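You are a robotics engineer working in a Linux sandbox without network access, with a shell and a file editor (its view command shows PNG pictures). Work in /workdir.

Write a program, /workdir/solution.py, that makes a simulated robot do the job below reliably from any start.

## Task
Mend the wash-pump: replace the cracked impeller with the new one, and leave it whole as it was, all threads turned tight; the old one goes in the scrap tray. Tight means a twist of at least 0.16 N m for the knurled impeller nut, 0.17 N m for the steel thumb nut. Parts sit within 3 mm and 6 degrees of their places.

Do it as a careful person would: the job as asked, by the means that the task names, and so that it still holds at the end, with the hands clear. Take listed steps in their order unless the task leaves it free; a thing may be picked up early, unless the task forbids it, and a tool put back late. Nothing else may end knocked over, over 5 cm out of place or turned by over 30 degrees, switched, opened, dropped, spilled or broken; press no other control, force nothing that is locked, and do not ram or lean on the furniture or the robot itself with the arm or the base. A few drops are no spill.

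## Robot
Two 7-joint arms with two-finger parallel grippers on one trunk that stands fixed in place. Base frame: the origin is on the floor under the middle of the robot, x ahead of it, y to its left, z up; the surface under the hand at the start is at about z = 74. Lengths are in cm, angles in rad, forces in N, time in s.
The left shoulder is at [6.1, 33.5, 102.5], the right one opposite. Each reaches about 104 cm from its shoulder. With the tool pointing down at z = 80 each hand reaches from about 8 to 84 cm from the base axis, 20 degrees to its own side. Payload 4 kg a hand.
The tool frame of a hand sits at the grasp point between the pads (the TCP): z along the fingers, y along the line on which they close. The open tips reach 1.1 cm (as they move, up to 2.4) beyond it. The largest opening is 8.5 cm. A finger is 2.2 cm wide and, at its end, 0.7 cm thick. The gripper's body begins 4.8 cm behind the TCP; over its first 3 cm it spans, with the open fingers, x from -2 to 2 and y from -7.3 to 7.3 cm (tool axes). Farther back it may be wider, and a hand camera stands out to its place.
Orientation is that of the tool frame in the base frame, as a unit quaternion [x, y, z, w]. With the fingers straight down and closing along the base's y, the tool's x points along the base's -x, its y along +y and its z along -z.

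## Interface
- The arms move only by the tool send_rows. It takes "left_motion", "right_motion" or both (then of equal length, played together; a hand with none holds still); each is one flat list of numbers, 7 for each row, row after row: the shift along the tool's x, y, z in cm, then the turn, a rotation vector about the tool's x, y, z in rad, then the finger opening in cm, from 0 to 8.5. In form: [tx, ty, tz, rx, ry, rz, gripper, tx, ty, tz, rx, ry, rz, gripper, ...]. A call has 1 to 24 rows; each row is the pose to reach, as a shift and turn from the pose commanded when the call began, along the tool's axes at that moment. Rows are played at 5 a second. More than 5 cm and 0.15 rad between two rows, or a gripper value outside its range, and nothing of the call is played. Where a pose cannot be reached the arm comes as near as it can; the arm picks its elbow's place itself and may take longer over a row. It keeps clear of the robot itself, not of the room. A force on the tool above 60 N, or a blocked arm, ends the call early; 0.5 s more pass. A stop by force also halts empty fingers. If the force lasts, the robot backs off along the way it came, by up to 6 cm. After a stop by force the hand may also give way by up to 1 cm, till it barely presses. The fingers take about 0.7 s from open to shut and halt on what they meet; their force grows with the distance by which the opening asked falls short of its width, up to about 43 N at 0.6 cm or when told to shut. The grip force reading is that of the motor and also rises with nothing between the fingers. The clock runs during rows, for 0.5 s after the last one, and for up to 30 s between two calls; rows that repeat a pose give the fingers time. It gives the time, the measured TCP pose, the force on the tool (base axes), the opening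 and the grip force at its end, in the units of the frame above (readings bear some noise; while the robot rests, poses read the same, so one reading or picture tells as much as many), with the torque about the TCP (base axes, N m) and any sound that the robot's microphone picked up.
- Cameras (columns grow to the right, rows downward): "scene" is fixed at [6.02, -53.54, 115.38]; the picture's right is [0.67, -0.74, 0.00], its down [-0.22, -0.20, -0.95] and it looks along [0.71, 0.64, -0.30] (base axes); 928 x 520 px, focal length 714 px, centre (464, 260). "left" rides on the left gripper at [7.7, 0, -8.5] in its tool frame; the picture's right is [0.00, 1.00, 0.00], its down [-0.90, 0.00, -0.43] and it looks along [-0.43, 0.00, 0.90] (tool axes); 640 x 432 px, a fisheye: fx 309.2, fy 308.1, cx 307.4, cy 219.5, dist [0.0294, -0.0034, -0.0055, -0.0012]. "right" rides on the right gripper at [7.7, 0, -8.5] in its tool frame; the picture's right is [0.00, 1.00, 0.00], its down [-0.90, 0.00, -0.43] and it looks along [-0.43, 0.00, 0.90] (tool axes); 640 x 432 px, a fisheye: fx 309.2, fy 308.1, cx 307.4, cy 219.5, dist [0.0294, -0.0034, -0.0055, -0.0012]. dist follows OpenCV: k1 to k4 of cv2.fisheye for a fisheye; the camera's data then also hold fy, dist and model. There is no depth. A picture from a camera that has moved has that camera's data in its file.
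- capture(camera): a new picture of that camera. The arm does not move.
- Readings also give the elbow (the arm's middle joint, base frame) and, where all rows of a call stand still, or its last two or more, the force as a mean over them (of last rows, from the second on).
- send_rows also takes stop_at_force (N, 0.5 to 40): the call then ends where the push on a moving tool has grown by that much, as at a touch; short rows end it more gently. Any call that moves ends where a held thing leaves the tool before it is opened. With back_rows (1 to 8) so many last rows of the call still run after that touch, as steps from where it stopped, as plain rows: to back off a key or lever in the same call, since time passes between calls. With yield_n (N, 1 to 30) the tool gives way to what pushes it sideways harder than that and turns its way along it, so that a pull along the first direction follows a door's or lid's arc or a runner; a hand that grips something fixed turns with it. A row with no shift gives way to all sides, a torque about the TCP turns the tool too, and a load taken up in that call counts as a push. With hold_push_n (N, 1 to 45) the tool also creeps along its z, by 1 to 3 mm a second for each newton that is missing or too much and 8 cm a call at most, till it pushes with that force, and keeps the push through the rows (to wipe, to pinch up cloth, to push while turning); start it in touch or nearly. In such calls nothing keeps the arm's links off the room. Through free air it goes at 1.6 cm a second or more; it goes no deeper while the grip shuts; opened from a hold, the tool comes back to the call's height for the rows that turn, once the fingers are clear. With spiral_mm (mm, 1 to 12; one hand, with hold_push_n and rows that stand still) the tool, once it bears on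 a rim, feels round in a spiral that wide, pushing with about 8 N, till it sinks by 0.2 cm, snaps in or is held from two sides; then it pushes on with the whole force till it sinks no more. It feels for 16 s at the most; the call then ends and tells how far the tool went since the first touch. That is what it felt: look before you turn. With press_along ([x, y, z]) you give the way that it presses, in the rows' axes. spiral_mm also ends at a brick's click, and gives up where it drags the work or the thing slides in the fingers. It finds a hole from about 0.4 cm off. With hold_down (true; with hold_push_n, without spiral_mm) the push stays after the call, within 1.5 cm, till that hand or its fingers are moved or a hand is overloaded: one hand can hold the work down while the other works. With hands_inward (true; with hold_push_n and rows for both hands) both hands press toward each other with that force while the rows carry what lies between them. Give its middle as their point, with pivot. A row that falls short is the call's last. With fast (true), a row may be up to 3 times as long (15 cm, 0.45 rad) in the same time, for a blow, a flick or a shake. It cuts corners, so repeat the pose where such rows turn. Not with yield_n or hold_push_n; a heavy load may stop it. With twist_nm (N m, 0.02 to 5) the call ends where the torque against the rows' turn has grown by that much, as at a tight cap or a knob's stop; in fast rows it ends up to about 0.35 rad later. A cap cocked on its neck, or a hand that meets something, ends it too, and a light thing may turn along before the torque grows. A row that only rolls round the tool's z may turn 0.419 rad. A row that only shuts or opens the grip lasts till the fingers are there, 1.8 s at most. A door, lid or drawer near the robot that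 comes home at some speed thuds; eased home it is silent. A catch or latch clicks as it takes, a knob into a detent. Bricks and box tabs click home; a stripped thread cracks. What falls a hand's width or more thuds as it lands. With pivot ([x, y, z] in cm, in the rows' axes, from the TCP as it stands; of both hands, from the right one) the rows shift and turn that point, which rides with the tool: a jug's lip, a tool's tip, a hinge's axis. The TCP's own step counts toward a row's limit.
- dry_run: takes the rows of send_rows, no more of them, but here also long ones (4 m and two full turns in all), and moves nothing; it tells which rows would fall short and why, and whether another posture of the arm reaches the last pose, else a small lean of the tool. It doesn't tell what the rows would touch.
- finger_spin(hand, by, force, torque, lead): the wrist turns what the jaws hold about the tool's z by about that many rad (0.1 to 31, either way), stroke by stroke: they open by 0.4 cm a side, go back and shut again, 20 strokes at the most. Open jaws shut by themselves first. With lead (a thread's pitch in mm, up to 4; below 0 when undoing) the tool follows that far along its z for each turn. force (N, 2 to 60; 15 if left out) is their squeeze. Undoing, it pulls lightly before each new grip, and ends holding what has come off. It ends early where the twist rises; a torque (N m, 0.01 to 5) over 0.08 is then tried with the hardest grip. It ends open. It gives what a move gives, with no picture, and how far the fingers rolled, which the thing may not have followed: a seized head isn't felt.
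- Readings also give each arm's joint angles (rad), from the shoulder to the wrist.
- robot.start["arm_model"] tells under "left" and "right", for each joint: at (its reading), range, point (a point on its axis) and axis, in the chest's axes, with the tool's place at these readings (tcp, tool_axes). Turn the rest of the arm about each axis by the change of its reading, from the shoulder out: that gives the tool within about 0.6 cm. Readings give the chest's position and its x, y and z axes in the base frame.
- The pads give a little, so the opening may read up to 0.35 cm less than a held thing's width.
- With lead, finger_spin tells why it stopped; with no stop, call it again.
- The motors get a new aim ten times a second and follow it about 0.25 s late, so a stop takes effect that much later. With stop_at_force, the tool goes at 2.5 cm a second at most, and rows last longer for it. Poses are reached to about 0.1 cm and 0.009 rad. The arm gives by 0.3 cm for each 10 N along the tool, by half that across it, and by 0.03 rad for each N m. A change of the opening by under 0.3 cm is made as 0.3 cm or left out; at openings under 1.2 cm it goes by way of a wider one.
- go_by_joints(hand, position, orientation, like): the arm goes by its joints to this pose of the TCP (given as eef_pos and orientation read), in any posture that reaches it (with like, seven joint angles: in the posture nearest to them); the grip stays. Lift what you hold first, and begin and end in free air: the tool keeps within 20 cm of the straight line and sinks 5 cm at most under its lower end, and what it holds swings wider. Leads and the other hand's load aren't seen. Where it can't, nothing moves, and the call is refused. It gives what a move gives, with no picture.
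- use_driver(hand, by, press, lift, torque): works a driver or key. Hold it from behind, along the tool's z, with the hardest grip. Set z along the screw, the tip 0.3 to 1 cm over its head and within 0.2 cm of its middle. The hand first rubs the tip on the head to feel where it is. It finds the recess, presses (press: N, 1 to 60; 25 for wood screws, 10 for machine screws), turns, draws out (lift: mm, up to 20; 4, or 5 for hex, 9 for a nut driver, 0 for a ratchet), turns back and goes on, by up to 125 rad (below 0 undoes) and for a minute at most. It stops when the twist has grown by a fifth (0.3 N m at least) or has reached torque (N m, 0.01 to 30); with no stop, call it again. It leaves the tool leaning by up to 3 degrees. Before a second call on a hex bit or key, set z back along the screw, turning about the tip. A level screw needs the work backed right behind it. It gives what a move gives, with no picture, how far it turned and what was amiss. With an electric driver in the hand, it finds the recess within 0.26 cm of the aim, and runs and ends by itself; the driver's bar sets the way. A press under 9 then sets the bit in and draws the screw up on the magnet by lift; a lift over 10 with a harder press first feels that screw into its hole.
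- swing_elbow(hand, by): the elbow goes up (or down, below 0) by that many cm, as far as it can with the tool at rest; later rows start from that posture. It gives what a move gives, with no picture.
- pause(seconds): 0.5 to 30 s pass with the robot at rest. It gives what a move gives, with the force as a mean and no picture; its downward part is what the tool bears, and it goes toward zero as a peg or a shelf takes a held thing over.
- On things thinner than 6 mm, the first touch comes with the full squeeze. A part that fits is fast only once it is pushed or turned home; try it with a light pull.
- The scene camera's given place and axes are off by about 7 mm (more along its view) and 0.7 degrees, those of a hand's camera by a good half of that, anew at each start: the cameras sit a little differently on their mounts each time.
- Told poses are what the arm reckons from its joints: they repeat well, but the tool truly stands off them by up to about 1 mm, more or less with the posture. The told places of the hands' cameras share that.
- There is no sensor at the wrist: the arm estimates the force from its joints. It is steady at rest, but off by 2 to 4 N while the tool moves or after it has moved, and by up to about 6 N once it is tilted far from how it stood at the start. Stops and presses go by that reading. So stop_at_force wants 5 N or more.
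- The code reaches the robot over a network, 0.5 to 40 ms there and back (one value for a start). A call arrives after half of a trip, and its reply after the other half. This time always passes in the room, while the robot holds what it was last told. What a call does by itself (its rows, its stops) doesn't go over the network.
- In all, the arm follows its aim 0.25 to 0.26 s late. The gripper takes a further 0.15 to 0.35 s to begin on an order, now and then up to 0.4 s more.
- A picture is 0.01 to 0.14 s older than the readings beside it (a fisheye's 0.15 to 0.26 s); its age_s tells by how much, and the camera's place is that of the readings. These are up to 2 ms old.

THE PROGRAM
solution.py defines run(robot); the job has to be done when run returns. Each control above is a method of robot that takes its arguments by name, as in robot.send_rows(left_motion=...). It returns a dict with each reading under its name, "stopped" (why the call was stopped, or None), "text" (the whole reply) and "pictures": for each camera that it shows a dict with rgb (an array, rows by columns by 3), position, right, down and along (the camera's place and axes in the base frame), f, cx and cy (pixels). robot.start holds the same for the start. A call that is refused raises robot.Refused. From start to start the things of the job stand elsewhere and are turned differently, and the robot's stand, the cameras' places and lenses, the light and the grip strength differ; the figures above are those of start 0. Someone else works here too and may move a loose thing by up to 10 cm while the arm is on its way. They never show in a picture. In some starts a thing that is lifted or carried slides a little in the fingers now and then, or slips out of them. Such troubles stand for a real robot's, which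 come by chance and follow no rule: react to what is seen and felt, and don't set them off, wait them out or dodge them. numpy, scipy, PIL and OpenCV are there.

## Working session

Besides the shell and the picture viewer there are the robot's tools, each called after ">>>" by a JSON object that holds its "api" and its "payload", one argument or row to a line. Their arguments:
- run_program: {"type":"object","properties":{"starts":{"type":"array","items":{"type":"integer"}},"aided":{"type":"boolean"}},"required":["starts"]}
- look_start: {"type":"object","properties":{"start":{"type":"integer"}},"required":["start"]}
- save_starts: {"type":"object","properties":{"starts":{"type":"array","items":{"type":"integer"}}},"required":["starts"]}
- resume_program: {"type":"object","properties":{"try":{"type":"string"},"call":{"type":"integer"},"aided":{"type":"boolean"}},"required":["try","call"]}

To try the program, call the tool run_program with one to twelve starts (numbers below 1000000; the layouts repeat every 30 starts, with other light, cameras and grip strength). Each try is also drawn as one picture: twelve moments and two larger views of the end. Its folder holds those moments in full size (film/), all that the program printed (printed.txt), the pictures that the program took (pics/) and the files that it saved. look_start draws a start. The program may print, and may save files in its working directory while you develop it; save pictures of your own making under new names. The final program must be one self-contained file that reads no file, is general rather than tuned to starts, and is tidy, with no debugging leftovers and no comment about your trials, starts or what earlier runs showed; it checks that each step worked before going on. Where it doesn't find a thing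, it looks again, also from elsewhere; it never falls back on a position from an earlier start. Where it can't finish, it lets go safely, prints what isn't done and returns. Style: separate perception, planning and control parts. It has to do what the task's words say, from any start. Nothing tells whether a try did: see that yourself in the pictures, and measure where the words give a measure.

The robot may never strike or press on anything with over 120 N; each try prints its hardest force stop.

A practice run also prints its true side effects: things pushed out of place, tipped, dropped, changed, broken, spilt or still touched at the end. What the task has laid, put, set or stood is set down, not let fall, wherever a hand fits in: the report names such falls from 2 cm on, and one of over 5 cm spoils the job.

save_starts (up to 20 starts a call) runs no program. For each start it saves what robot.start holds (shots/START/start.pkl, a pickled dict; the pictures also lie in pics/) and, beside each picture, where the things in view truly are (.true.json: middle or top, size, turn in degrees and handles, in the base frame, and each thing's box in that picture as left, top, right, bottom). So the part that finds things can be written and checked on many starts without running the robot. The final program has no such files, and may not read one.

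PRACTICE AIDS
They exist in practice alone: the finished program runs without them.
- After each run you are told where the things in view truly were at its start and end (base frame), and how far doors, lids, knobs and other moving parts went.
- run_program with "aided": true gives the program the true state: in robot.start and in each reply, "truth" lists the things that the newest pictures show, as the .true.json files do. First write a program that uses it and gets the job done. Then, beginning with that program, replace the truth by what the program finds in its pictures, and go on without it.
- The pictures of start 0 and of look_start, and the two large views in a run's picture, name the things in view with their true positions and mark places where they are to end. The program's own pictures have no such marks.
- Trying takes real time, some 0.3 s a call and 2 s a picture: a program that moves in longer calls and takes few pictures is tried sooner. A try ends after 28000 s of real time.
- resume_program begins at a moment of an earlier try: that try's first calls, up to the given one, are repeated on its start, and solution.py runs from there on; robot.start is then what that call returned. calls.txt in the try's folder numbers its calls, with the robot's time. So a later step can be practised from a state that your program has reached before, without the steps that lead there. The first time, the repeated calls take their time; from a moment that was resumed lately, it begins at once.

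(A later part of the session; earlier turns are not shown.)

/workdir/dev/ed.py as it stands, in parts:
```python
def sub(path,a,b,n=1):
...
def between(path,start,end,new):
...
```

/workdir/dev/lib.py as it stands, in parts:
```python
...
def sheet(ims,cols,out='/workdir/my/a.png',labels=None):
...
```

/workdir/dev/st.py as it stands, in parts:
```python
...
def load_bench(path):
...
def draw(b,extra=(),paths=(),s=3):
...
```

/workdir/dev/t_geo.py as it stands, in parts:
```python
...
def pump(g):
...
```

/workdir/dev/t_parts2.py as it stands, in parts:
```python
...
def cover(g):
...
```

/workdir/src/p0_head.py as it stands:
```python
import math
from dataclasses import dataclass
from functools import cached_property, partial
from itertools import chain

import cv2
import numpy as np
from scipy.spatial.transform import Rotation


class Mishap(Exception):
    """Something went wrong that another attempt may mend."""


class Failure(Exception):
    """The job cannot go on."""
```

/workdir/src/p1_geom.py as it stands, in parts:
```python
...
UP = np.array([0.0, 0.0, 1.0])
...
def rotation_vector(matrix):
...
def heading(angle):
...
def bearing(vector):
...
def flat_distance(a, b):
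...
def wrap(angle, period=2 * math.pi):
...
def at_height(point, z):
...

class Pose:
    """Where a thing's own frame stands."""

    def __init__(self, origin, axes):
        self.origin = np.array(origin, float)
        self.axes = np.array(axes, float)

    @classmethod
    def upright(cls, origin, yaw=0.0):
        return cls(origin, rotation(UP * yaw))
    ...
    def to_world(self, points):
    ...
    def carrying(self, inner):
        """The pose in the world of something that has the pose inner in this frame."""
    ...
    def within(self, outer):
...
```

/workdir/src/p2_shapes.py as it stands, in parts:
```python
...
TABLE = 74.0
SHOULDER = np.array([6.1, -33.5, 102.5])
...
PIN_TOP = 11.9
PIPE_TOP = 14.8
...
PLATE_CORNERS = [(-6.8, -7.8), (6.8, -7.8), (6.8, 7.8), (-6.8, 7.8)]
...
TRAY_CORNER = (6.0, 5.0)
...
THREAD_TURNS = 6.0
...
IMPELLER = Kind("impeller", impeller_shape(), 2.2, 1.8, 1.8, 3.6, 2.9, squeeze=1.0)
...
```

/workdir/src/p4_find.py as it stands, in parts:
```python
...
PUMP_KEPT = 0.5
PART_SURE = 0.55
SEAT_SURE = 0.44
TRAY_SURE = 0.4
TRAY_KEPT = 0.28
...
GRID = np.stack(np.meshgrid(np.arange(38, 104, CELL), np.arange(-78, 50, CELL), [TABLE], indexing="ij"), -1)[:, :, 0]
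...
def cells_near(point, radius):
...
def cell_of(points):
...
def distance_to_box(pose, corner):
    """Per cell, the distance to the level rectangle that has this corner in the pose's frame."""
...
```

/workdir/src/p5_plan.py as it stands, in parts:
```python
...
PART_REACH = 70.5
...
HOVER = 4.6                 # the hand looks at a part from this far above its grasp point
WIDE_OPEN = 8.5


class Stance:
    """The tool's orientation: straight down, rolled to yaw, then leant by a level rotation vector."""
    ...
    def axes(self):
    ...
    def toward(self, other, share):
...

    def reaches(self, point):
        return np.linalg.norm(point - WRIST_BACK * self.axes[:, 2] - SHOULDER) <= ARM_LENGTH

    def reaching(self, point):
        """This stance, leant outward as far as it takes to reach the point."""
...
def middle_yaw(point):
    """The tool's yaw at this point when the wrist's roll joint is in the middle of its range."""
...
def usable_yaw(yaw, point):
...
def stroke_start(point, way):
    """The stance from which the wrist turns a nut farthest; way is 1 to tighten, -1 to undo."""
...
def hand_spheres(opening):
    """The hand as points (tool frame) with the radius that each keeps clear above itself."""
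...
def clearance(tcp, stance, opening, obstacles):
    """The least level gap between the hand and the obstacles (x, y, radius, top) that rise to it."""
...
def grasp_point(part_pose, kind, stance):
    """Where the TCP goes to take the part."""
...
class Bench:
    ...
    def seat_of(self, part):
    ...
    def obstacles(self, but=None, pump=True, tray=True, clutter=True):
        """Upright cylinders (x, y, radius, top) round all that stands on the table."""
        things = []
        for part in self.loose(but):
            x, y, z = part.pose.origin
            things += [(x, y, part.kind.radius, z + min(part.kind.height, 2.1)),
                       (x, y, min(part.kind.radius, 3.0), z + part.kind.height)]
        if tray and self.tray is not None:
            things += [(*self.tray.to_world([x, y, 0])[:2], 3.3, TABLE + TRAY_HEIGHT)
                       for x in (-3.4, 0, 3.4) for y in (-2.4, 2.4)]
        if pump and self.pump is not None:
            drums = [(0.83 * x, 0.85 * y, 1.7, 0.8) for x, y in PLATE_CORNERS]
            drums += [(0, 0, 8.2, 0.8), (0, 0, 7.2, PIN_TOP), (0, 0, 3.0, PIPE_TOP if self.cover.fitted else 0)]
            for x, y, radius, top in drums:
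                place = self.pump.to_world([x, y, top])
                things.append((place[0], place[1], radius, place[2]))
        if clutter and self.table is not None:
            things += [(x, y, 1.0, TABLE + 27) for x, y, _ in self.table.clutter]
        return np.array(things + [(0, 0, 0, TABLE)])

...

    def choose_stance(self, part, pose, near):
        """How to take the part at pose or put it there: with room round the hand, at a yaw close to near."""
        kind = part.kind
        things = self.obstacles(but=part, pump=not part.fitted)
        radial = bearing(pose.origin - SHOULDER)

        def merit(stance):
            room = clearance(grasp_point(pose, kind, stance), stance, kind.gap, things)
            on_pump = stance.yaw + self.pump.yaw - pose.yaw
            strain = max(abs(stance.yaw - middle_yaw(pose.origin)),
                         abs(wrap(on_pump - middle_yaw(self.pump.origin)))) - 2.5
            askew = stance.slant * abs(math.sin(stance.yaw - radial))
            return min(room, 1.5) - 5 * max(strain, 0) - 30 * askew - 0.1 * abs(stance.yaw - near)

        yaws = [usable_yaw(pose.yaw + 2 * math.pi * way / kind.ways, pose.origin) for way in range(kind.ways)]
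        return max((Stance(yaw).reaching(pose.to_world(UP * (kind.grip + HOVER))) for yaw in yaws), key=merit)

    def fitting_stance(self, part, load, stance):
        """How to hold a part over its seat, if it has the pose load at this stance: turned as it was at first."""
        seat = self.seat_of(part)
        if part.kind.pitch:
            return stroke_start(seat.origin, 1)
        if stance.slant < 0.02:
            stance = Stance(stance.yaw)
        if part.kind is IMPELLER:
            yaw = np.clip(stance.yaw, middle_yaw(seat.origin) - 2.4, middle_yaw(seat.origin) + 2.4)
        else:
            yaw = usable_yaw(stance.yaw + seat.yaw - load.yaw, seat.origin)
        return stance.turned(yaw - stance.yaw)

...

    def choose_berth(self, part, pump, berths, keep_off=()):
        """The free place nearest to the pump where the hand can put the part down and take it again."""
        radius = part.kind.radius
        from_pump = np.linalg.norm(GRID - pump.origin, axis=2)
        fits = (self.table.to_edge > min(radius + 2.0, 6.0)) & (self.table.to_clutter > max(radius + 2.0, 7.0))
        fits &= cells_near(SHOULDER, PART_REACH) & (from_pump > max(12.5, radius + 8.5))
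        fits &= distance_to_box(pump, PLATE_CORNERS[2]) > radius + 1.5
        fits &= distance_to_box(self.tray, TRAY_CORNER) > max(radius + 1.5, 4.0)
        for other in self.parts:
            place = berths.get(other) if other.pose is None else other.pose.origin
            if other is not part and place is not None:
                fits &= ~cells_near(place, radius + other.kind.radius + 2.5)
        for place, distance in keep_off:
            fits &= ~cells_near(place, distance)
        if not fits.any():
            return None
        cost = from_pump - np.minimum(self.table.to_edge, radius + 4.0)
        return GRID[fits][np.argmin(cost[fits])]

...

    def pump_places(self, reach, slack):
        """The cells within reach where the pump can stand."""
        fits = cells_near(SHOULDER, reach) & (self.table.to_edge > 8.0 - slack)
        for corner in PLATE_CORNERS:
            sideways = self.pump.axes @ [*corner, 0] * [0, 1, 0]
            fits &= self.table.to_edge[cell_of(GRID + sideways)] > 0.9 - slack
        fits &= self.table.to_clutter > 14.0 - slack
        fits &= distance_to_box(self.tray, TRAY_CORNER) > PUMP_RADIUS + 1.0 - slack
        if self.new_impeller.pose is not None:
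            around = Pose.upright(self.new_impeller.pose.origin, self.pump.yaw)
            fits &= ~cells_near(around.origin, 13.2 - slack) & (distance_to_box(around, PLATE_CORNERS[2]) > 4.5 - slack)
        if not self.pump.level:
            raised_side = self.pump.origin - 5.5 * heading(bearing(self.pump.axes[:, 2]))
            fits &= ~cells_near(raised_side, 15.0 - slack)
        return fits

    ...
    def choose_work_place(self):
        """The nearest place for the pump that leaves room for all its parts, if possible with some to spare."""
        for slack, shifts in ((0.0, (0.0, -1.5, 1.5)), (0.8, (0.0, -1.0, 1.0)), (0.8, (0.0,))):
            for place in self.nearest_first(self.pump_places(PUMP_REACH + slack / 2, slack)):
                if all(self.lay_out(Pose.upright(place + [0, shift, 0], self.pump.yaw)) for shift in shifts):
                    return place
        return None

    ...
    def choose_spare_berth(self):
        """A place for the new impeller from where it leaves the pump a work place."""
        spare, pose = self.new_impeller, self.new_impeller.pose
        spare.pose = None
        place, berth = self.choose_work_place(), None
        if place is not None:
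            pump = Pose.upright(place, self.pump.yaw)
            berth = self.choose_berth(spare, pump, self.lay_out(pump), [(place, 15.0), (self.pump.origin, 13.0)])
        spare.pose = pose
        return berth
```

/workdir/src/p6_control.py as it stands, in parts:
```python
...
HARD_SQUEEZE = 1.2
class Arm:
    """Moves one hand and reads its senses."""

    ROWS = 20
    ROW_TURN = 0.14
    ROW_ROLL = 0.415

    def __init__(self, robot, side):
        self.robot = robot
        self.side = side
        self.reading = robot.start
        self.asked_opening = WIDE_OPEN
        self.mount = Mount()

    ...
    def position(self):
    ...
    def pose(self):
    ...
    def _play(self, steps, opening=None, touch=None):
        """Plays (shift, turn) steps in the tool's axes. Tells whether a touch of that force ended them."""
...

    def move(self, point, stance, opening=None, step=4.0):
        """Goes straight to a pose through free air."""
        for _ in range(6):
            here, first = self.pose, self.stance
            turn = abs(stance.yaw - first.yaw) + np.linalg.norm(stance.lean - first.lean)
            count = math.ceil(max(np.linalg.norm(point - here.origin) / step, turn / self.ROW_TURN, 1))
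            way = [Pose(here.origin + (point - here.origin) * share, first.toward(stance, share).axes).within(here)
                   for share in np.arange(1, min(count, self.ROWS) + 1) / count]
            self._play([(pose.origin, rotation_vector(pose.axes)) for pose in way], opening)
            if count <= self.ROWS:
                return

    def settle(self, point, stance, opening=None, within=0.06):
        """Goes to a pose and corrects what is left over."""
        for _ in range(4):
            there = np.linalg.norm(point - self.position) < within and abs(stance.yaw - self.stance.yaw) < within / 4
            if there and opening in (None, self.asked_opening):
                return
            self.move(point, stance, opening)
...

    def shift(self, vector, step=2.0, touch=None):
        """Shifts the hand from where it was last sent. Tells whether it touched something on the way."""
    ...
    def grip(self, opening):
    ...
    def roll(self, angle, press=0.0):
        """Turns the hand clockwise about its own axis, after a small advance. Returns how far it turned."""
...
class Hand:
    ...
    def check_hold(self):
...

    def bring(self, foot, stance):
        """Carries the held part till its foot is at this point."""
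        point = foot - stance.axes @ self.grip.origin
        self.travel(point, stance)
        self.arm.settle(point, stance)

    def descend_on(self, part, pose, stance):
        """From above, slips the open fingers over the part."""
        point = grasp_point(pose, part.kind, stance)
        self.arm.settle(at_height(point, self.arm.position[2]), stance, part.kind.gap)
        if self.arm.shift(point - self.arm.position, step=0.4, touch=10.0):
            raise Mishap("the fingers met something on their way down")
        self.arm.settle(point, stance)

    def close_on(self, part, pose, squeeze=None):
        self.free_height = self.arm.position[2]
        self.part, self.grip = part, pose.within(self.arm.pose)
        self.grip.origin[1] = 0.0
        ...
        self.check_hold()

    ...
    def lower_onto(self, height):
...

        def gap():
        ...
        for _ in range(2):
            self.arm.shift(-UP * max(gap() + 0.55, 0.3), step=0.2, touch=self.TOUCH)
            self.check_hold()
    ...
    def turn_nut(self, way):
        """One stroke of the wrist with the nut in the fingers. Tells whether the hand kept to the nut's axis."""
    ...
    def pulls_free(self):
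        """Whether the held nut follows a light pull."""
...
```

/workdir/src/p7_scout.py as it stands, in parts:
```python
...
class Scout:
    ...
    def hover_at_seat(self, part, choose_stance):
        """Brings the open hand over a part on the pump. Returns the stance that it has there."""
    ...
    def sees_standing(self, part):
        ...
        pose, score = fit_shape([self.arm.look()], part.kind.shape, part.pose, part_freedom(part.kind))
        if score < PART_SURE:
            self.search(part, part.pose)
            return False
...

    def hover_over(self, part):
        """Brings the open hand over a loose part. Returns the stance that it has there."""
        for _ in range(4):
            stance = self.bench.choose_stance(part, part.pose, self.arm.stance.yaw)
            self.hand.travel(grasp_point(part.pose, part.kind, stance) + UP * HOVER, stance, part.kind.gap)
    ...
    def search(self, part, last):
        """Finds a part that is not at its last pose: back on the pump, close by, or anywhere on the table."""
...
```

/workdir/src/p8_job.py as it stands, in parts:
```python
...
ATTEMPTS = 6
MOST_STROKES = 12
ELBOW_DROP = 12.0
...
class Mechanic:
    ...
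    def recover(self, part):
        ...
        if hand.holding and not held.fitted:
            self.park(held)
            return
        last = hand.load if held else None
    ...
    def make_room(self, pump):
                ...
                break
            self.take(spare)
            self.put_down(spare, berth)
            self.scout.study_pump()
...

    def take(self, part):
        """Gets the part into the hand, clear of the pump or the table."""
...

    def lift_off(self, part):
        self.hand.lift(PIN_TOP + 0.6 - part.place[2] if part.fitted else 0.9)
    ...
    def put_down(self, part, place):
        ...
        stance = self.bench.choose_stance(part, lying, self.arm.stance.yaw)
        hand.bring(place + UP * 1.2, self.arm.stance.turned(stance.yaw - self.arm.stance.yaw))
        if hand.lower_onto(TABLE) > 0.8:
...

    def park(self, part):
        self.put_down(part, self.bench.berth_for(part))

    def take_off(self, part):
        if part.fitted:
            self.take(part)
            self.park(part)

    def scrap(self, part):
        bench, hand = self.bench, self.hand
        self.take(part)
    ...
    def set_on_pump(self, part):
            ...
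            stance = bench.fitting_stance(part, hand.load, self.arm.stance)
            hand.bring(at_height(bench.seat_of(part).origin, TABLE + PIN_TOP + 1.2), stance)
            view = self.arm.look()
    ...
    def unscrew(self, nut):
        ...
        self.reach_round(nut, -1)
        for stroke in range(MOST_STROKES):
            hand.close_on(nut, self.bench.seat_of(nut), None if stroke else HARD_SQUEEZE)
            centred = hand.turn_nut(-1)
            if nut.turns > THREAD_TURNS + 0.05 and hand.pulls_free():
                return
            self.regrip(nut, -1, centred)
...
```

```bash
cd /workdir; cat dev/t_plan.py; ls runs/017_start6 runs/017_start19 runs/016_start19 2>/dev/null; grep -v "  pic\|  fit" runs/017_start6/trace.txt | cut -c1-200 | tail -20; ls runs/01[0-2]_*/ | head -30
```

```text
exec(open('/workdir/dev/lib.py').read())
ims=[]
L=[int(a) for a in sys.argv[1:]] or range(30)
HID={3:None}
for n in L:
    s=survey(n); m=Mount(); t0=time.time(); b=Bench(); b.pump=resting(true_pump(s)); T=things(s)
    vs=[View(s[t],8.5,m) for t in ('s1','s2','c0','c1','c2','c3')]
    fit_shape(vs[2:],b.pump_shape(),b.pump,FREE*[1,1,0,1,1,1],(12,8,6,4,3,2,2),True)
    b.tray=[t for t in map(find_tray,vs) if t is not None][0]
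    b.table=TableMap(vs,b.pump.origin,[(b.pump.origin,13),(b.tray.origin,10)])
    true=at_height(T['new impeller']['centre'],74) if 'new impeller' in T else b.pump.origin*[1,1,0]+[0,0,74]-4*heading(bearing(b.pump.axes[:,2]))
    out=[n]; marks=[]
    if b.pump.level:
        b.new_impeller.pose=find_part(vs,IMPELLER,Pose.upright(at_height(b.pump.origin+[0,-12,0],74)),26,lambda v,p:b.could_stand(b.new_impeller,v,p))
        out.append('imp none' if b.new_impeller.pose is None else 'imp %.2f'%flat_distance(true,b.new_impeller.pose.origin))
    for k in range(5):
        if b.pump.level and b.new_impeller.pose is None: b.new_impeller.pose=Pose.upright(true)
        if b.pump_stands_well(): out.append('ok'); break
        pl=b.choose_work_place(); tag='work'
        if pl is None and not b.pump.level: pl=b.choose_side_place(); tag='side'
        elif pl is None:
            q=b.choose_spare_berth(); out.append('spare %s'%(None if q is None else q[:2].round(0)))
            if q is None: break
            b.new_impeller.pose=Pose.upright(q); marks.append((q,2.2,(255,255,255))); continue
        if pl is None: out.append('NONE'); break
        out.append('%s %s %.0f imp%.1f'%(tag,pl[:2].round(0),flat_distance(pl,b.pump.origin),distance_to_box(Pose.upright(pl,b.pump.yaw),PLATE_CORNERS[2])[cell_of(true)]-2.2)); b.pump=Pose.upright(pl,b.pump.yaw); marks.append((pl,7.2,(0,255,0)))
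    print(*out,'%.1f'%(time.time()-t0),flush=True)
    v=vs[1 if b.pump.origin[1]>-17 else 0]; im=(v.sample(v.rgb,v.project(GRID))*255).astype('u1')
    im[b.table.to_edge==0]//=3; im[b.table.to_clutter==0]=im[b.table.to_clutter==0]//2+np.uint8([0,0,120])
    c=lambda p,r,col:cv2.circle(im,(int((p[1]+78)/CELL),int((p[0]-38)/CELL)),int(r/CELL),col,1)
    for x in marks: c(*x)
    for p,q in (b.lay_out(b.pump) or {}).items(): c(q,p.kind.radius,(0,0,255))
    c(true,2.2,(255,0,255))
    ims.append(im[::-1,::-1])
sheet(ims,4,labels=L)
runs/016_start19:
calls.txt
film
film.png
pics
printed.txt
rows.txt
solution.py
state_00.pkl
state_01.pkl
state_02.pkl
state_03.pkl
state_04.pkl
state_05.pkl
state_06.pkl
state_07.pkl
state_08.pkl
state_09.pkl
state_10.pkl
state_11.pkl
state_12.pkl
state_13.pkl
state_14.pkl
state_15.pkl
state_16.pkl
state_17.pkl
trace.txt

runs/017_start6:
calls.txt
film
film.png
pics
printed.txt
rows.txt
solution.py
state_00.pkl
state_01.pkl
trace.txt
   0    0.0 == STEP 0 look over the table (0 s)
   3   20.9 unwind [46.00 -32.00 112.00] 2.600 -> None [14.7, -34.4, 143.59] [-0.094, 0.213, -0.15, 1.382, 0.03, 1.55, 2.777]
  21   43.3   calibrate P[73.56 -31.83 74.40] 146.7/3.2 0.728
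  21   43.3 study_pump  -> None P[73.56 -31.83 74.40] 146.7/3.2 true [73.3, -31.7, 80.3] -123/3 mount [0.218 0.232 -0.285 0.000 0.004 0.002]
  21   43.3 seek_tray  -> None P[76.01 -8.07 74.00] 111.3/0.0
  21   43.3 == STEP 1 make room for the work (50 s)
  21   43.3 find_on_table new impeller  P[73.56 -31.83 74.40] 146.7/3.2 34.000 -> True P[77.72 -39.57 74.00] 146.7/0.0 true [77.7, -39.6, 74.9] -125/1
  21   43.3 pump_stance [67.60 -25.20 74.00] -> S(-3.12 0.83) 
  24   51.5 track_pump  -> True P[73.44 -31.85 74.40] 146.7/3.2 true [73.3, -31.7, 80.3] -123/3
  25   54.4 swing_elbow -12.000 -> None [35.6, -12.21, 124.01] [0.642, 1.019, 1.41, 1.382, -1.271, 1.237, 0.759]
  29   60.7 close_on pump P[72.73 -31.43 74.38] 146.7/0.0 -> None p[72.05, -31.53, 89.23] F[-1.9, -1.0, -3.4] op 3.56 43.3 true [73.3, -31.7, 80.3] -123/3
  31   65.0 heave 76.800 -> None p[71.95, -31.46, 92.66] F[-3.1, -0.3, -27.3] op 3.51 44.1 true [73.2, -31.4, 83.7] -123/3
  38   74.2 unburden  -> None p[67.58, -25.02, 88.95] F[2.3, 2.7, -6.0] op 3.48 43.4 true [68.5, -24.9, 80.0] -121/0
  40   78.0 back_off  -> None p[66.97, -25.12, 91.92] F[-4.7, 1.5, -3.0] op 5.36 0.1 true [68.5, -24.9, 80.0] -121/0
  42   82.5 swing_elbow 36.000 -> None [28.41, -25.9, 137.4] [0.332, 0.588, 0.29, 1.576, -0.22, 0.602, 0.063]
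  55  100.0   calibrate P[68.51 -24.87 74.00] 149.5/0.0 0.712
  55  100.0 study_pump  -> None P[68.51 -24.87 74.00] 149.5/0.0 true [68.5, -24.9, 80.0] -121/0 mount [0.177 0.202 -0.222 0.000 0.007 -0.005]
  55  100.0 carry_pump pump [67.60 -25.20 74.00] -> None 
  55  100.0 find_on_table new impeller  P[68.51 -24.87 74.00] 149.5/0.0 34.000 -> True P[77.73 -39.39 74.00] 149.5/0.0 true [77.5, -39.5, 74.9] -124/0
  56  106.5 == END (194 s)
runs/010_start0/:
calls.txt
film
film.png
log.json
pics
printed.txt
solution.py

runs/010_start1/:
calls.txt
film
film.png
log.json
pics
printed.txt
solution.py

runs/010_start10/:
calls.txt
film
film.png
log.json
pics
printed.txt
solution.py

runs/010_start11/:
calls.txt
film
```

```bash
cd /workdir; cp -r src src_017; cat > /tmp/e.py <<'EOF'
exec(open('/workdir/dev/ed.py').read())
# --- thresholds
sub('p4_find.py','PART_SURE = 0.55\n','PART_SURE = 0.55\nPART_KEPT = 0.4\n')
sub('p7_scout.py','''        if score < PART_SURE:
            self.search(part, part.pose)''','''        if score < PART_KEPT:
            self.search(part, part.pose)''')
# --- geometry helper
sub('p1_geom.py','''class Pose:
''','''def along(corners, count):
    """Evenly spaced points on the straight lines from corner to corner."""
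    lengths = np.cumsum(np.linalg.norm(np.diff(corners, axis=0, prepend=corners[:1]), axis=1))
    marks = np.linspace(0, lengths[-1], count)
    return np.stack([np.interp(marks, lengths, column) for column in np.transpose(corners)], 1)


class Pose:
''')
# --- planning
sub('p5_plan.py','''WIDE_OPEN = 8.5
''','''WIDE_OPEN = 8.5
CRUISE = 3.3                # a part is carried this far over the bare table
ROW_TURN = 0.14
''')
sub('p5_plan.py','''            drums += [(0, 0, 8.2, 0.8), (0, 0, 7.2, PIN_TOP), (0, 0, 3.0, PIPE_TOP if self.cover.fitted else 0)]
''','''            drums += [(0, 0, 8.2, 0.8), (0, 0, 7.2, PIN_TOP)]
            drums += [(0, 0, 2.7, 12.2), (0, 0, 1.9, PIPE_TOP)] * self.cover.fitted
''')
between('p5_plan.py','    def choose_stance(','    def fitting_stance(','''    def carry_way(self, kind, grip, ends, stances):
        """The hand's poses, row by row, on the way where a fall would do least harm: low, and over bare table."""
        shares = np.linspace(0, 1, 80)
        body = np.vstack([hand_spheres(kind.width), [*grip.origin, kind.radius]])
        offsets = np.array([body[:, :3] @ stances[0].toward(stances[1], share).axes.T for share in shares])
        hang = body[:, 3] * math.sin(max(stance.slant for stance in stances)) - offsets[..., 2]
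        things = self.obstacles(clutter=False)

        def profile(corners):
            way = along([at_height(corner, 0.0) for corner in corners], len(shares))
            run = np.linalg.norm(way[1] - way[0])
            places = way[:, None] + offsets
            gaps = np.linalg.norm(places[:, :, None, :2] - things[:, :2], axis=3) - body[:, 3:] - things[:, 2]
            lowest = (np.where(gaps < 0.9, things[:, 3] + 0.6, 0).max(2).clip(TABLE + CRUISE) + hang).max(1)
            ramps = 3.0 * run * np.maximum(abs(np.arange(len(way))[:, None] - np.arange(len(way))) - 1, 0)
            way[:, 2] = (lowest - ramps).max(1)
            fall = (way[:, 2] - hang[:, -1] - TABLE) / PIN_TOP
            astray = (gaps[:, -1].min(1) < 0.3) | (self.table.to_edge[cell_of(way)] < 4.0)
            barred = (self.table.to_clutter[cell_of(places)] < body[:, 3] + 0.5).any(1)
            barred |= [not stances[0].toward(stances[1], share).reaches(point) for share, point in zip(shares, way)]
            return way, run * (0.1 + fall ** 2 + 5 * fall * astray + 30 * barred).sum()

        detours = [[self.pump.origin + radius * heading(angle)] for radius in (10.0, 14.0)
                   for angle in np.radians(range(0, 360, 20))]
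        way = min((profile([ends[0], *detour, ends[1]]) for detour in [[], *detours]), key=lambda plan: plan[1])[0]
        turn = 1.5 / ROW_TURN * stances[0].turn_to(stances[1]) + 1e-6
        corners = np.column_stack([np.vstack([ends[0], way, ends[1]]), turn * np.array([0, *shares, 1])])
        count = math.ceil(np.linalg.norm(np.diff(corners, axis=0), axis=1).sum() / 1.5)
        return [Pose(row[:3], stances[0].toward(stances[1], row[3] / turn).axes) for row in along(corners, count + 1)[1:]]

    def choose_stance(self, part, pose, near, berth=None):
        """How to hold the part at pose, and unturned at its berth: with room round the hand, at a yaw close to near."""
        kind = part.kind
        places = [pose] if berth is None else [pose, Pose.upright(berth, pose.yaw)]
        things = [self.obstacles(but=part, pump=place.origin[2] < TABLE + 1) for place in places]
        radial = bearing(pose.origin - SHOULDER)

        def merit(stance):
            room = min(clearance(grasp_point(place, kind, stance), stance, kind.gap, around)
                       for place, around in zip(places, things))
            on_pump = stance.yaw + self.pump.yaw - pose.yaw
            strain = max(*(abs(stance.yaw - middle_yaw(place.origin)) for place in places),
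                         abs(wrap(on_pump - middle_yaw(self.pump.origin)))) - 2.5
            askew = stance.slant * abs(math.sin(stance.yaw - radial))
            return min(room, 1.5) - 5 * max(strain, 0) - 30 * askew - 0.1 * abs(stance.yaw - near)

        yaws = [usable_yaw(pose.yaw + 2 * math.pi * way / kind.ways, pose.origin) for way in range(kind.ways)]
        return max((Stance(yaw).reaching(pose.to_world(UP * (kind.grip + HOVER))) for yaw in yaws), key=merit)

''')
sub('p5_plan.py','''    def reaches(self, point):
''','''    def turn_to(self, other):
        return abs(other.yaw - self.yaw) + np.linalg.norm(other.lean - self.lean)

    def reaches(self, point):
''')
sub('p5_plan.py','''        if part.kind.pitch:
            return stroke_start(seat.origin, 1)
        if stance.slant < 0.02:
            stance = Stance(stance.yaw)
        if part.kind is IMPELLER:
''','''        if stance.slant < 0.02:
            stance = Stance(stance.yaw)
        if part.kind.pitch or part.kind is IMPELLER:
''')
between('p5_plan.py','    def choose_berth(','    def pump_places(','''    def choose_berth(self, part, pump, berths, keep_off=(), slack=0.0):
        """The free place nearest to the part's seat where the hand can put it down and take it again."""
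        radius = part.kind.radius
        fits = (self.table.to_edge > min(radius + 2.0, 6.0) - slack / 2) & (self.table.to_clutter > max(radius + 2.0, 7.0))
        fits &= cells_near(SHOULDER, PART_REACH) & ~cells_near(pump.origin, max(12.5, radius + 8.5))
        fits &= distance_to_box(pump, PLATE_CORNERS[2]) > radius + 1.5 - slack / 2
        fits &= distance_to_box(self.tray, TRAY_CORNER) > max(radius + 1.5, 4.0) - slack / 2
        for other in self.parts:
            place = berths.get(other) if other.pose is None else other.pose.origin
            if other is not part and place is not None:
                fits &= ~cells_near(place, radius + other.kind.radius + 2.5 - slack)
        for place, distance in keep_off:
            fits &= ~cells_near(place, distance)
        if not fits.any():
            return None
        from_seat = np.linalg.norm(GRID[..., :2] - pump.to_world(part.seat)[:2], axis=2)
        cost = from_seat - np.minimum(self.table.to_edge, radius + 4.0)
        return GRID[fits][np.argmin(cost[fits])]

    def berth_for(self, part):
        for berths, slack in product((self.berths, {}), (0.0, TIGHT)):
            place = self.choose_berth(part, self.pump, berths, self.spoilt, slack)
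            if place is not None:
                return place
        raise Failure(f"there is no room for the {part.name}")

    def lay_out(self, pump, slack=0.0):
        """A berth for each part that comes off, or None if they do not all find one."""
        berths = {}
        for part in sorted(self.kept, key=lambda part: -part.kind.radius):
            berths[part] = self.choose_berth(part, pump, berths, slack=slack)
            if berths[part] is None:
                return None
        return berths

''')
sub('p5_plan.py','ROW_TURN = 0.14\n','TIGHT = 1.2                 # by so much the gaps between berths may shrink where room is short\nROW_TURN = 0.14\n')
sub('p0_head.py','import chain','import chain, product')
EOF
python3 /tmp/e.py
cat > dev/t_lay.py <<'EOF'
exec(open('/workdir/dev/lib.py').read()); exec(open('/workdir/dev/st.py').read())
b=load_bench('/workdir/runs/017_start6/state_01.pkl'); b.pump=Pose.upright([68.51,-24.87,74],math.radians(149.5)); b.new_impeller.pose=Pose.upright([77.73,-39.39,74])
ims=[]
for sl in (0,0.6,1.2,2):
    L=b.lay_out(b.pump,sl); print(sl,L is not None, b.choose_berth(b.cover,b.pump,{},slack=sl))
    b.berths=L or {}; ims.append(draw(b))
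sheet(ims,2)
EOF
python3 dev/t_lay.py
```

```text
0 False [ 66.8 -43.6  74. ]
0.6 False [ 67.2 -43.2  74. ]
1.2 True [ 67.6 -42.8  74. ]
2 True [ 68.4 -42.4  74. ]
```

View /workdir/my/a.png

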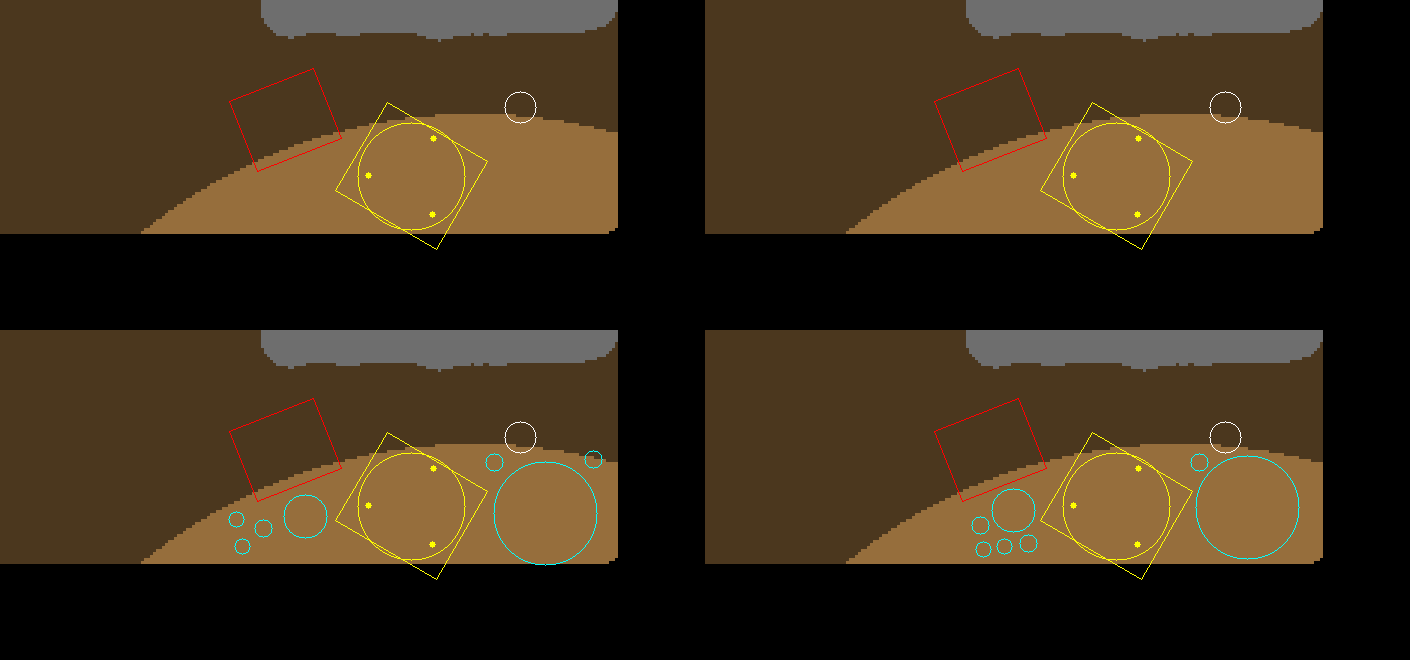

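```bash
cd /workdir; cat > /tmp/e.py <<'EOF'
exec(open('/workdir/dev/ed.py').read())
between('p5_plan.py','    def lay_out(','    def pump_places(','''    def lay_out(self, pump, slack=TIGHT):
        """A berth for each part that comes off, or None if they do not all find one with up to that slack."""
        for tried in sorted({0.0, slack}):
            berths = {}
            for part in sorted(self.kept, key=lambda part: -part.kind.radius):
                berths[part] = self.choose_berth(part, pump, berths, slack=tried)
                if berths[part] is None:
                    break
            else:
                return berths
        return None

''')
sub('p5_plan.py','''(0.8, (0.0,))):''','''(TIGHT, (0.0,))):''')
sub('p5_plan.py','''if all(self.lay_out(Pose.upright(place + [0, shift, 0], self.pump.yaw)) for shift in shifts):''','''if all(self.lay_out(Pose.upright(place + [0, shift, 0], self.pump.yaw), slack) for shift in shifts):''')
sub('p5_plan.py','''            berth = self.choose_berth(spare, pump, self.lay_out(pump), [(place, 15.0), (self.pump.origin, 13.0)])''','''            berth = self.choose_berth(spare, pump, self.lay_out(pump), [(place, 15.0), (self.pump.origin, 13.0)], TIGHT)''')
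# --- control
sub('p6_control.py','    ROW_TURN = 0.14\n','')
between('p6_control.py','    def move(','    def settle(','''    def follow(self, way, opening=None):
        """Goes through free air by way of these poses, one row for each."""
        for done in range(0, len(way), self.ROWS):
            steps = [pose.within(self.pose) for pose in way[done:done + self.ROWS]]
            self._play([(step.origin, rotation_vector(step.axes)) for step in steps], opening)

    def move(self, point, stance, opening=None, step=4.0):
        """Goes straight to a pose through free air."""
        here, first = self.position, self.stance
        count = math.ceil(max(np.linalg.norm(point - here) / step, first.turn_to(stance) / ROW_TURN, 1))
        self.follow([Pose(here + (point - here) * share, first.toward(stance, share).axes)
                     for share in np.arange(1, count + 1) / count], opening)

''')
between('p6_control.py','    def bring(','    def close_on(','''    def bring(self, foot, stance):
        """Carries the held part, slowly and low, till its foot is at this point."""
        arm, point = self.arm, foot - stance.axes @ self.grip.origin
        if flat_distance(arm.position, point) > 1.0:
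            arm.follow(self.bench.carry_way(self.part.kind, self.grip, (arm.position, point), (arm.stance, stance)))
        arm.settle(point, stance)
        self.check_hold()

    def descend_on(self, part, pose, stance):
        """From above, slips the open fingers over the part."""
        arm, point = self.arm, grasp_point(pose, part.kind, stance)
        arm.settle(at_height(point, arm.position[2]), stance, part.kind.gap)
        if arm.shift(point - arm.position, step=0.4, touch=10.0) or arm.position[2] > point[2] + 0.2:
            raise Mishap("the fingers met something on their way down")
        arm.settle(point, stance)

''')
sub('p6_control.py','''            self.arm.shift(-UP * max(gap() + 0.55, 0.3), step=0.2, touch=self.TOUCH)''','''            self.arm.shift(-UP * max(gap() + 0.55, 0.3), step=0.25, touch=self.TOUCH)''')
# --- job
between('p8_job.py','    def take(self, part):','    def lift_off(','''    def take(self, part, berth=None):
        """Gets the part into the hand, clear of the pump or the table and turned as the berth needs it."""
        bench, hand, arm = self.bench, self.hand, self.arm
        if part.fitted and part.kind.pitch:
            self.unscrew(part)
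            if berth is not None:
                arm.roll(arm.stance.yaw - bench.choose_stance(part, Pose.upright(berth), arm.stance.yaw).yaw)
        elif part.fitted:
            stance = self.scout.hover_at_seat(part, lambda seat: bench.choose_stance(part, seat, arm.stance.yaw, berth))
            hand.descend_on(part, bench.seat_of(part), stance)
            hand.close_on(part, bench.seat_of(part))
        else:
            stance = self.scout.hover_over(part, berth)
            hand.descend_on(part, part.pose, stance)
            hand.close_on(part, part.pose)
        self.lift_off(part)

''')
sub('p8_job.py','''        hand.bring(place + UP * 1.2, self''','''        hand.bring(place + UP * CRUISE, self''')
between('p8_job.py','    def park(self, part):','    def scrap(','''    def take_off(self, part):
        if part.fitted:
            berth = self.bench.berth_for(part)
            self.take(part, berth)
            self.put_down(part, berth)

''')
sub('p8_job.py','            self.park(held)\n','            self.put_down(held, self.bench.berth_for(held))\n')
sub('p8_job.py','            self.take(spare)\n','            self.take(spare, berth)\n')
sub('p7_scout.py','''    def hover_over(self, part):''','''    def hover_over(self, part, berth):''')
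sub('p7_scout.py','''choose_stance(part, part.pose, self.arm.stance.yaw)''','''choose_stance(part, part.pose, self.arm.stance.yaw, berth)''')
sub('p8_job.py','TABLE + PIN_TOP + 1.2), stance)','TABLE + PIN_TOP + 0.8), stance)')
sub('p8_job.py','''        for stroke in range(MOST_STROKES):
            if hand.part is None:
                hand.close_on(nut, self.bench.seat_of(nut), HARD_SQUEEZE if nut.turns < 0.2 else None)
            centred = hand.turn_nut(1)
            if stroke == 2 and hand.pulls_free():''','''        for _ in range(MOST_STROKES):
            if hand.part is None:
                hand.close_on(nut, self.bench.seat_of(nut), HARD_SQUEEZE if nut.turns < 0.2 else None)
            before = nut.turns
            centred = hand.turn_nut(1)
            if before > THREAD_TURNS - 2 >= nut.turns and hand.pulls_free():''')
sub('p8_job.py','MOST_STROKES = 12','MOST_STROKES = 13')
EOF
python3 /tmp/e.py
cat > dev/t_way.py <<'EOF'
exec(open('/workdir/dev/lib.py').read()); exec(open('/workdir/dev/st.py').read())
ims=[]
for run in sys.argv[1:]:
    b=load_bench('/workdir/runs/%s/state_02.pkl'%run); b.berths=b.lay_out(b.pump); W=[]; out=[]
    for p in b.kept:
        berth=b.berth_for(p); seat=b.seat_of(p); mid=middle_yaw(seat.origin)
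        st=b.choose_stance(p,Pose.upright(berth),mid+2.7) if p.kind.pitch else b.choose_stance(p,seat,mid,berth)
        grip=seat.within(Pose(grasp_point(seat,p.kind,st),st.axes)); p.fitted=False
        t0=time.time(); a=at_height(seat.origin,TABLE+12.5)-st.axes@grip.origin; e=berth+UP*CRUISE-st.axes@grip.origin
        way=b.carry_way(p.kind,grip,(a,e),(st,st)); feet=np.array([w.carrying(grip).origin for w in way]); W.append(feet)
        room=clearance(grasp_point(Pose.upright(berth),p.kind,st),st,p.kind.gap,b.obstacles())
        out.append('%d/%.1f/%.1f'%(len(way),feet[:,2].max()-74,min(room,9))); p.pose=Pose.upright(berth)
    print(run,*out,'%.2f'%(time.time()-t0)); ims.append(draw(b,paths=W))
sheet(ims,2,labels=sys.argv[1:])
EOF
python3 dev/t_way.py 017_start0 017_start13 017_start16 017_start2 017_start25 017_start28
```

```text
017_start0 13/12.5/1.1 10/12.5/1.2 17/12.5/1.4 20/12.5/8.8 14/12.5/1.0 15/12.5/1.3 17/12.5/1.6 0.11
017_start13 10/12.5/1.4 11/12.5/1.1 13/12.5/1.6 23/12.5/2.4 14/12.5/1.1 16/12.5/1.6 16/12.5/1.2 0.11
017_start16 10/12.5/-0.0 18/12.5/1.2 22/12.5/9.0 17/12.5/2.4 14/12.5/0.7 14/12.5/0.8 21/12.5/1.9 0.11
017_start2 16/12.5/0.3 11/12.5/1.0 17/12.5/1.2 17/12.5/3.6 14/12.5/0.7 14/12.5/1.2 14/12.5/1.2 0.11
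017_start25 16/12.5/1.2 13/12.5/1.3 13/12.5/1.2 17/12.5/3.9 14/12.5/0.9 14/12.5/1.2 19/12.5/1.5 0.10
017_start28 15/12.5/1.2 19/12.5/1.6 20/12.5/1.5 17/12.5/3.1 14/12.5/1.0 20/12.5/1.6 21/12.5/0.9 0.09
```

View /workdir/my/a.png

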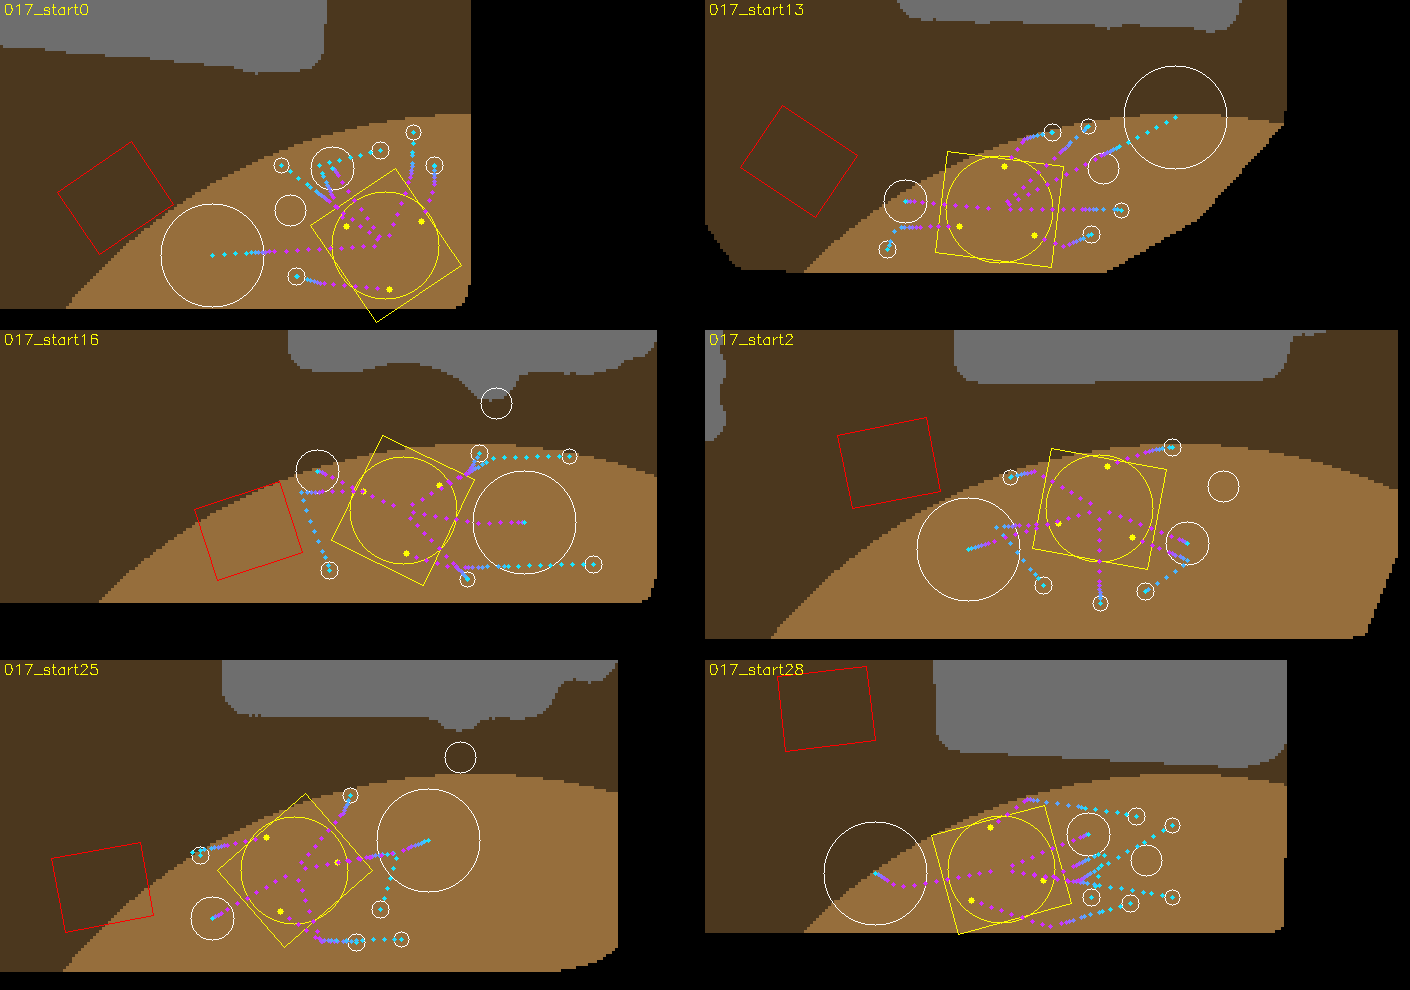

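```bash
cd /workdir; cat runs/016_start19/printed.txt | cut -c1-200; for r in 016_start19 016_start5 017_start13 017_start25 017_start28; do echo == $r; n=$(grep -n "left the\|leaves\|slipped" runs/$r/rows.txt | head -3); echo "$n" | cut -c1-330; done; grep -h "STEP\|!" runs/016_start19/trace.txt | cut -c1-150 | head -40
```

```text
Trying again (thumb nut 3: stopped in row 14 (right hand): the held thing left the tool; the commanded pose is now the measured one).
in tray 0.8617324396487785
not seen on its seat new impeller
The knurled impeller nut takes a twist of 0.19 N m.
Trying again (cover: it has slid in the fingers).
The thumb nut 1 takes a twist of 0.17 N m.
The thumb nut 1 takes a twist of 0.31 N m.
not seen on its seat thumb nut 1
The thumb nut 2 takes a twist of 0.18 N m.
The thumb nut 2 takes a twist of 0.31 N m.
Trying again (thumb nut 3: it has slid in the fingers).
The thumb nut 3 takes a twist of -0.08 N m.
The thumb nut 3 takes a twist of -0.04 N m.
The thumb nut 3 takes a twist of -0.06 N m.
The thumb nut 3 takes a twist of -0.02 N m.
The thumb nut 3 takes a twist of 0.01 N m.
The thumb nut 3 takes a twist of -0.04 N m.
The thumb nut 3 takes a twist of 0.02 N m.
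Trying again (thumb nut 3: it does not get tight).
The thumb nut 3 takes a twist of -0.00 N m.
The thumb nut 3 takes a twist of 0.06 N m.
The thumb nut 3 takes a twist of 0.01 N m.
The thumb nut 3 takes a twist of -0.01 N m.
The thumb nut 3 takes a twist of -0.09 N m.
The thumb nut 3 takes a twist of -0.06 N m.
The thumb nut 3 takes a twist of 0.02 N m.
The thumb nut 3 takes a twist of 0.01 N m.
The thumb nut 3 takes a twist of -0.06 N m.
The thumb nut 3 takes a twist of 0.09 N m.
The thumb nut 3 takes a twist of -0.04 N m.
The thumb nut 3 takes a twist of 0.06 N m.
The thumb nut 3 takes a twist of -0.07 N m.
The thumb nut 3 takes a twist of 0.01 N m.
Trying again (thumb nut 3: it does not get tight).
The thumb nut 3 takes a twist of -0.04 N m.
The thumb nut 3 takes a twist of 0.05 N m.
The thumb nut 3 takes a twist of -0.08 N m.
The thumb nut 3 takes a twist of -0.00 N m.
The thumb nut 3 takes a twist of 0.05 N m.
The thumb nut 3 takes a twist of 0.05 N m.
The thumb nut 3 takes a twist of -0.05 N m.
The thumb nut 3 takes a twist of -0.01 N m.
The thumb nut 3 takes a twist of 0.01 N m.
The thumb nut 3 takes a twist of 0.07 N m.
The thumb nut 3 takes a twist of 0.07 N m.
The thumb nut 3 takes a twist of -0.01 N m.
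The thumb nut 3 takes a twist of -0.01 N m.
The thumb nut 3 takes a twist of 0.06 N m.
Trying again (thumb nut 3: it does not get tight).
The thumb nut 3 takes a twist of 0.04 N m.
The thumb nut 3 takes a twist of -0.08 N m.
The thumb nut 3 takes a twist of -0.03 N m.
The thumb nut 3 takes a twist of -0.00 N m.
The thumb nut 3 takes a twist of -0.01 N m.
The thumb nut 3 takes a twist of 0.06 N m.
The thumb nut 3 takes a twist of -0.01 N m.
The thumb nut 3 takes a twist of -0.00 N m.
The thumb nut 3 takes a twist of 0.01 N m.
The thumb nut 3 takes a twist of 0.03 N m.
The thumb nut 3 takes a twist of 0.01 N m.
The thumb nut 3 takes a twist of -0.11 N m.
The thumb nut 3 takes a twist of -0.07 N m.
The thumb nut 3 takes a twist of -0.04 N m.
Trying again (thumb nut 3: it does not get tight).
The thumb nut 3 takes a twist of -0.01 N m.
The thumb nut 3 takes a twist of 0.03 N m.
The thumb nut 3 takes a twist of 0.01 N m.
The thumb nut 3 takes a twist of -0.02 N m.
The thumb nut 3 takes a twist of 0.01 N m.
The thumb nut 3 takes a twist of -0.03 N m.
The thumb nut 3 takes a twist of 0.01 N m.
The thumb nut 3 takes a twist of -0.05 N m.
The thumb nut 3 takes a twist of 0.02 N m.
The thumb nut 3 takes a twist of 0.00 N m.
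The thumb nut 3 takes a twist of 0.02 N m.
The thumb nut 3 takes a twist of -0.01 N m.
The thumb nut 3 takes a twist of 0.03 N m.
The thumb nut 3 takes a twist of -0.07 N m.
Trying again (thumb nut 3: it does not get tight).
Stopped: thumb nut 3: it does not get tight.
Not done: fit the thumb nut 3; put the pump back in its place; look over the finished pump.
== 016_start19
234:252 532.7 send_rows 20 [-6.86 -10.60 0.04 0.00 -0.00 2.70 1.87]  p [69.1, -17.27, 92.92] F [-0.8, -0.2, -0.7] M [-0.05, -0.18, -0.08] op 1.89 0.0 q [0.00,1.05,-0.86,0.72,0.71,1.57,0.97] stopped in row 14 (right hand): the held thing left the tool; the comm 
== 016_start5
200:211 452.7 send_rows 6 [0.00 0.01 -1.70 0.00 0.00 0.00 1.87] 14.0 p [64.53, -22.49, 89.39] F [0.8, 0.1, 0.4] M [-0.06, 0.04, 0.01] op 1.88 0.1 q [-0.27,1.08,-1.18,1.11,0.96,1.48,2.36] stopped in row 6 (right hand): the held thing left the tool; the comma 
== 017_start13
264:282 541.7 send_rows 7 [18.85 17.86 -0.14 0.00 0.00 0.53 2.50]  p [71.15, -24.58, 93.19] F [-0.5, 2.1, 1.8] M [-0.2, 0.11, -0.05] op 2.55 0.0 q [-0.01,1.00,-0.46,0.68,0.38,1.52,-1.00] stopped in row 5 (right hand): the held thing left the tool; the comma 
== 017_start25
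24:31 51.7 send_rows 4 [0.99 0.00 -0.84 0.00 0.00 0.00 1.60]  p [69.1, -8.38, 92.14] F [-2.6, 1.4, -1.7] M [0.08, -0.39, -0.17] op 1.63 0.1 q [1.11,1.03,1.32,1.89,-2.08,0.90,1.52] stopped in row 4 (right hand): the held thing left the tool; the comma 
== 017_start28
100:112 222.1 send_rows 12 [-1.47 2.15 -0.03 -0.00 0.00 1.63 1.87]  p [62.17, -20.53, 93.02] F [-1.0, 0.7, 0.6] M [-0.1, 0.0, 0.1] op 1.83 0.0 q [-0.02,0.78,-0.49,1.16,0.35,1.29,-0.68] stopped in row 6 (right hand): the held thing left the tool; the comma heard: thud
   0    0.0 == STEP 0 look over the table (0 s)
  27   59.2 == STEP 1 make room for the work (60 s)
  60  116.8 == STEP 2 take off the thumb nut 1 (181 s)
 127  264.4 == STEP 3 take off the thumb nut 2 (522 s)
 193  401.5 == STEP 4 take off the thumb nut 3 (799 s)
 252  532.7 ! put_down thumb nut 3 [75.20 -24.00 74.00] Mishap('stopped in row 14 (right hand): the held thing left the tool; the commanded pose is no
 278  563.3 == STEP 5 take off the cover (1046 s)
 295  584.6 == STEP 6 take off the diffuser ring (1067 s)
 313  611.3 == STEP 7 take off the knurled impeller nut (1091 s)
 376  747.4 == STEP 8 take off the thrust collar (1235 s)
 395  771.9 == STEP 9 put the cracked impeller in the scrap tray (1256 s)
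 423  808.6 == STEP 10 fit the new impeller (1301 s)
 448  837.9 == STEP 11 fit the thrust collar (1335 s)
 472  864.6 == STEP 12 fit the knurled impeller nut (1367 s)
 573 1025.5 == STEP 13 fit the diffuser ring (1584 s)
 594 1053.5 == STEP 14 fit the cover (1616 s)
 641 1103.4 == STEP 15 fit the thumb nut 1 (1673 s)
 783 1314.3 == STEP 16 fit the thumb nut 2 (2020 s)
 964 1578.0 == STEP 17 fit the thumb nut 3 (2552 s)
```

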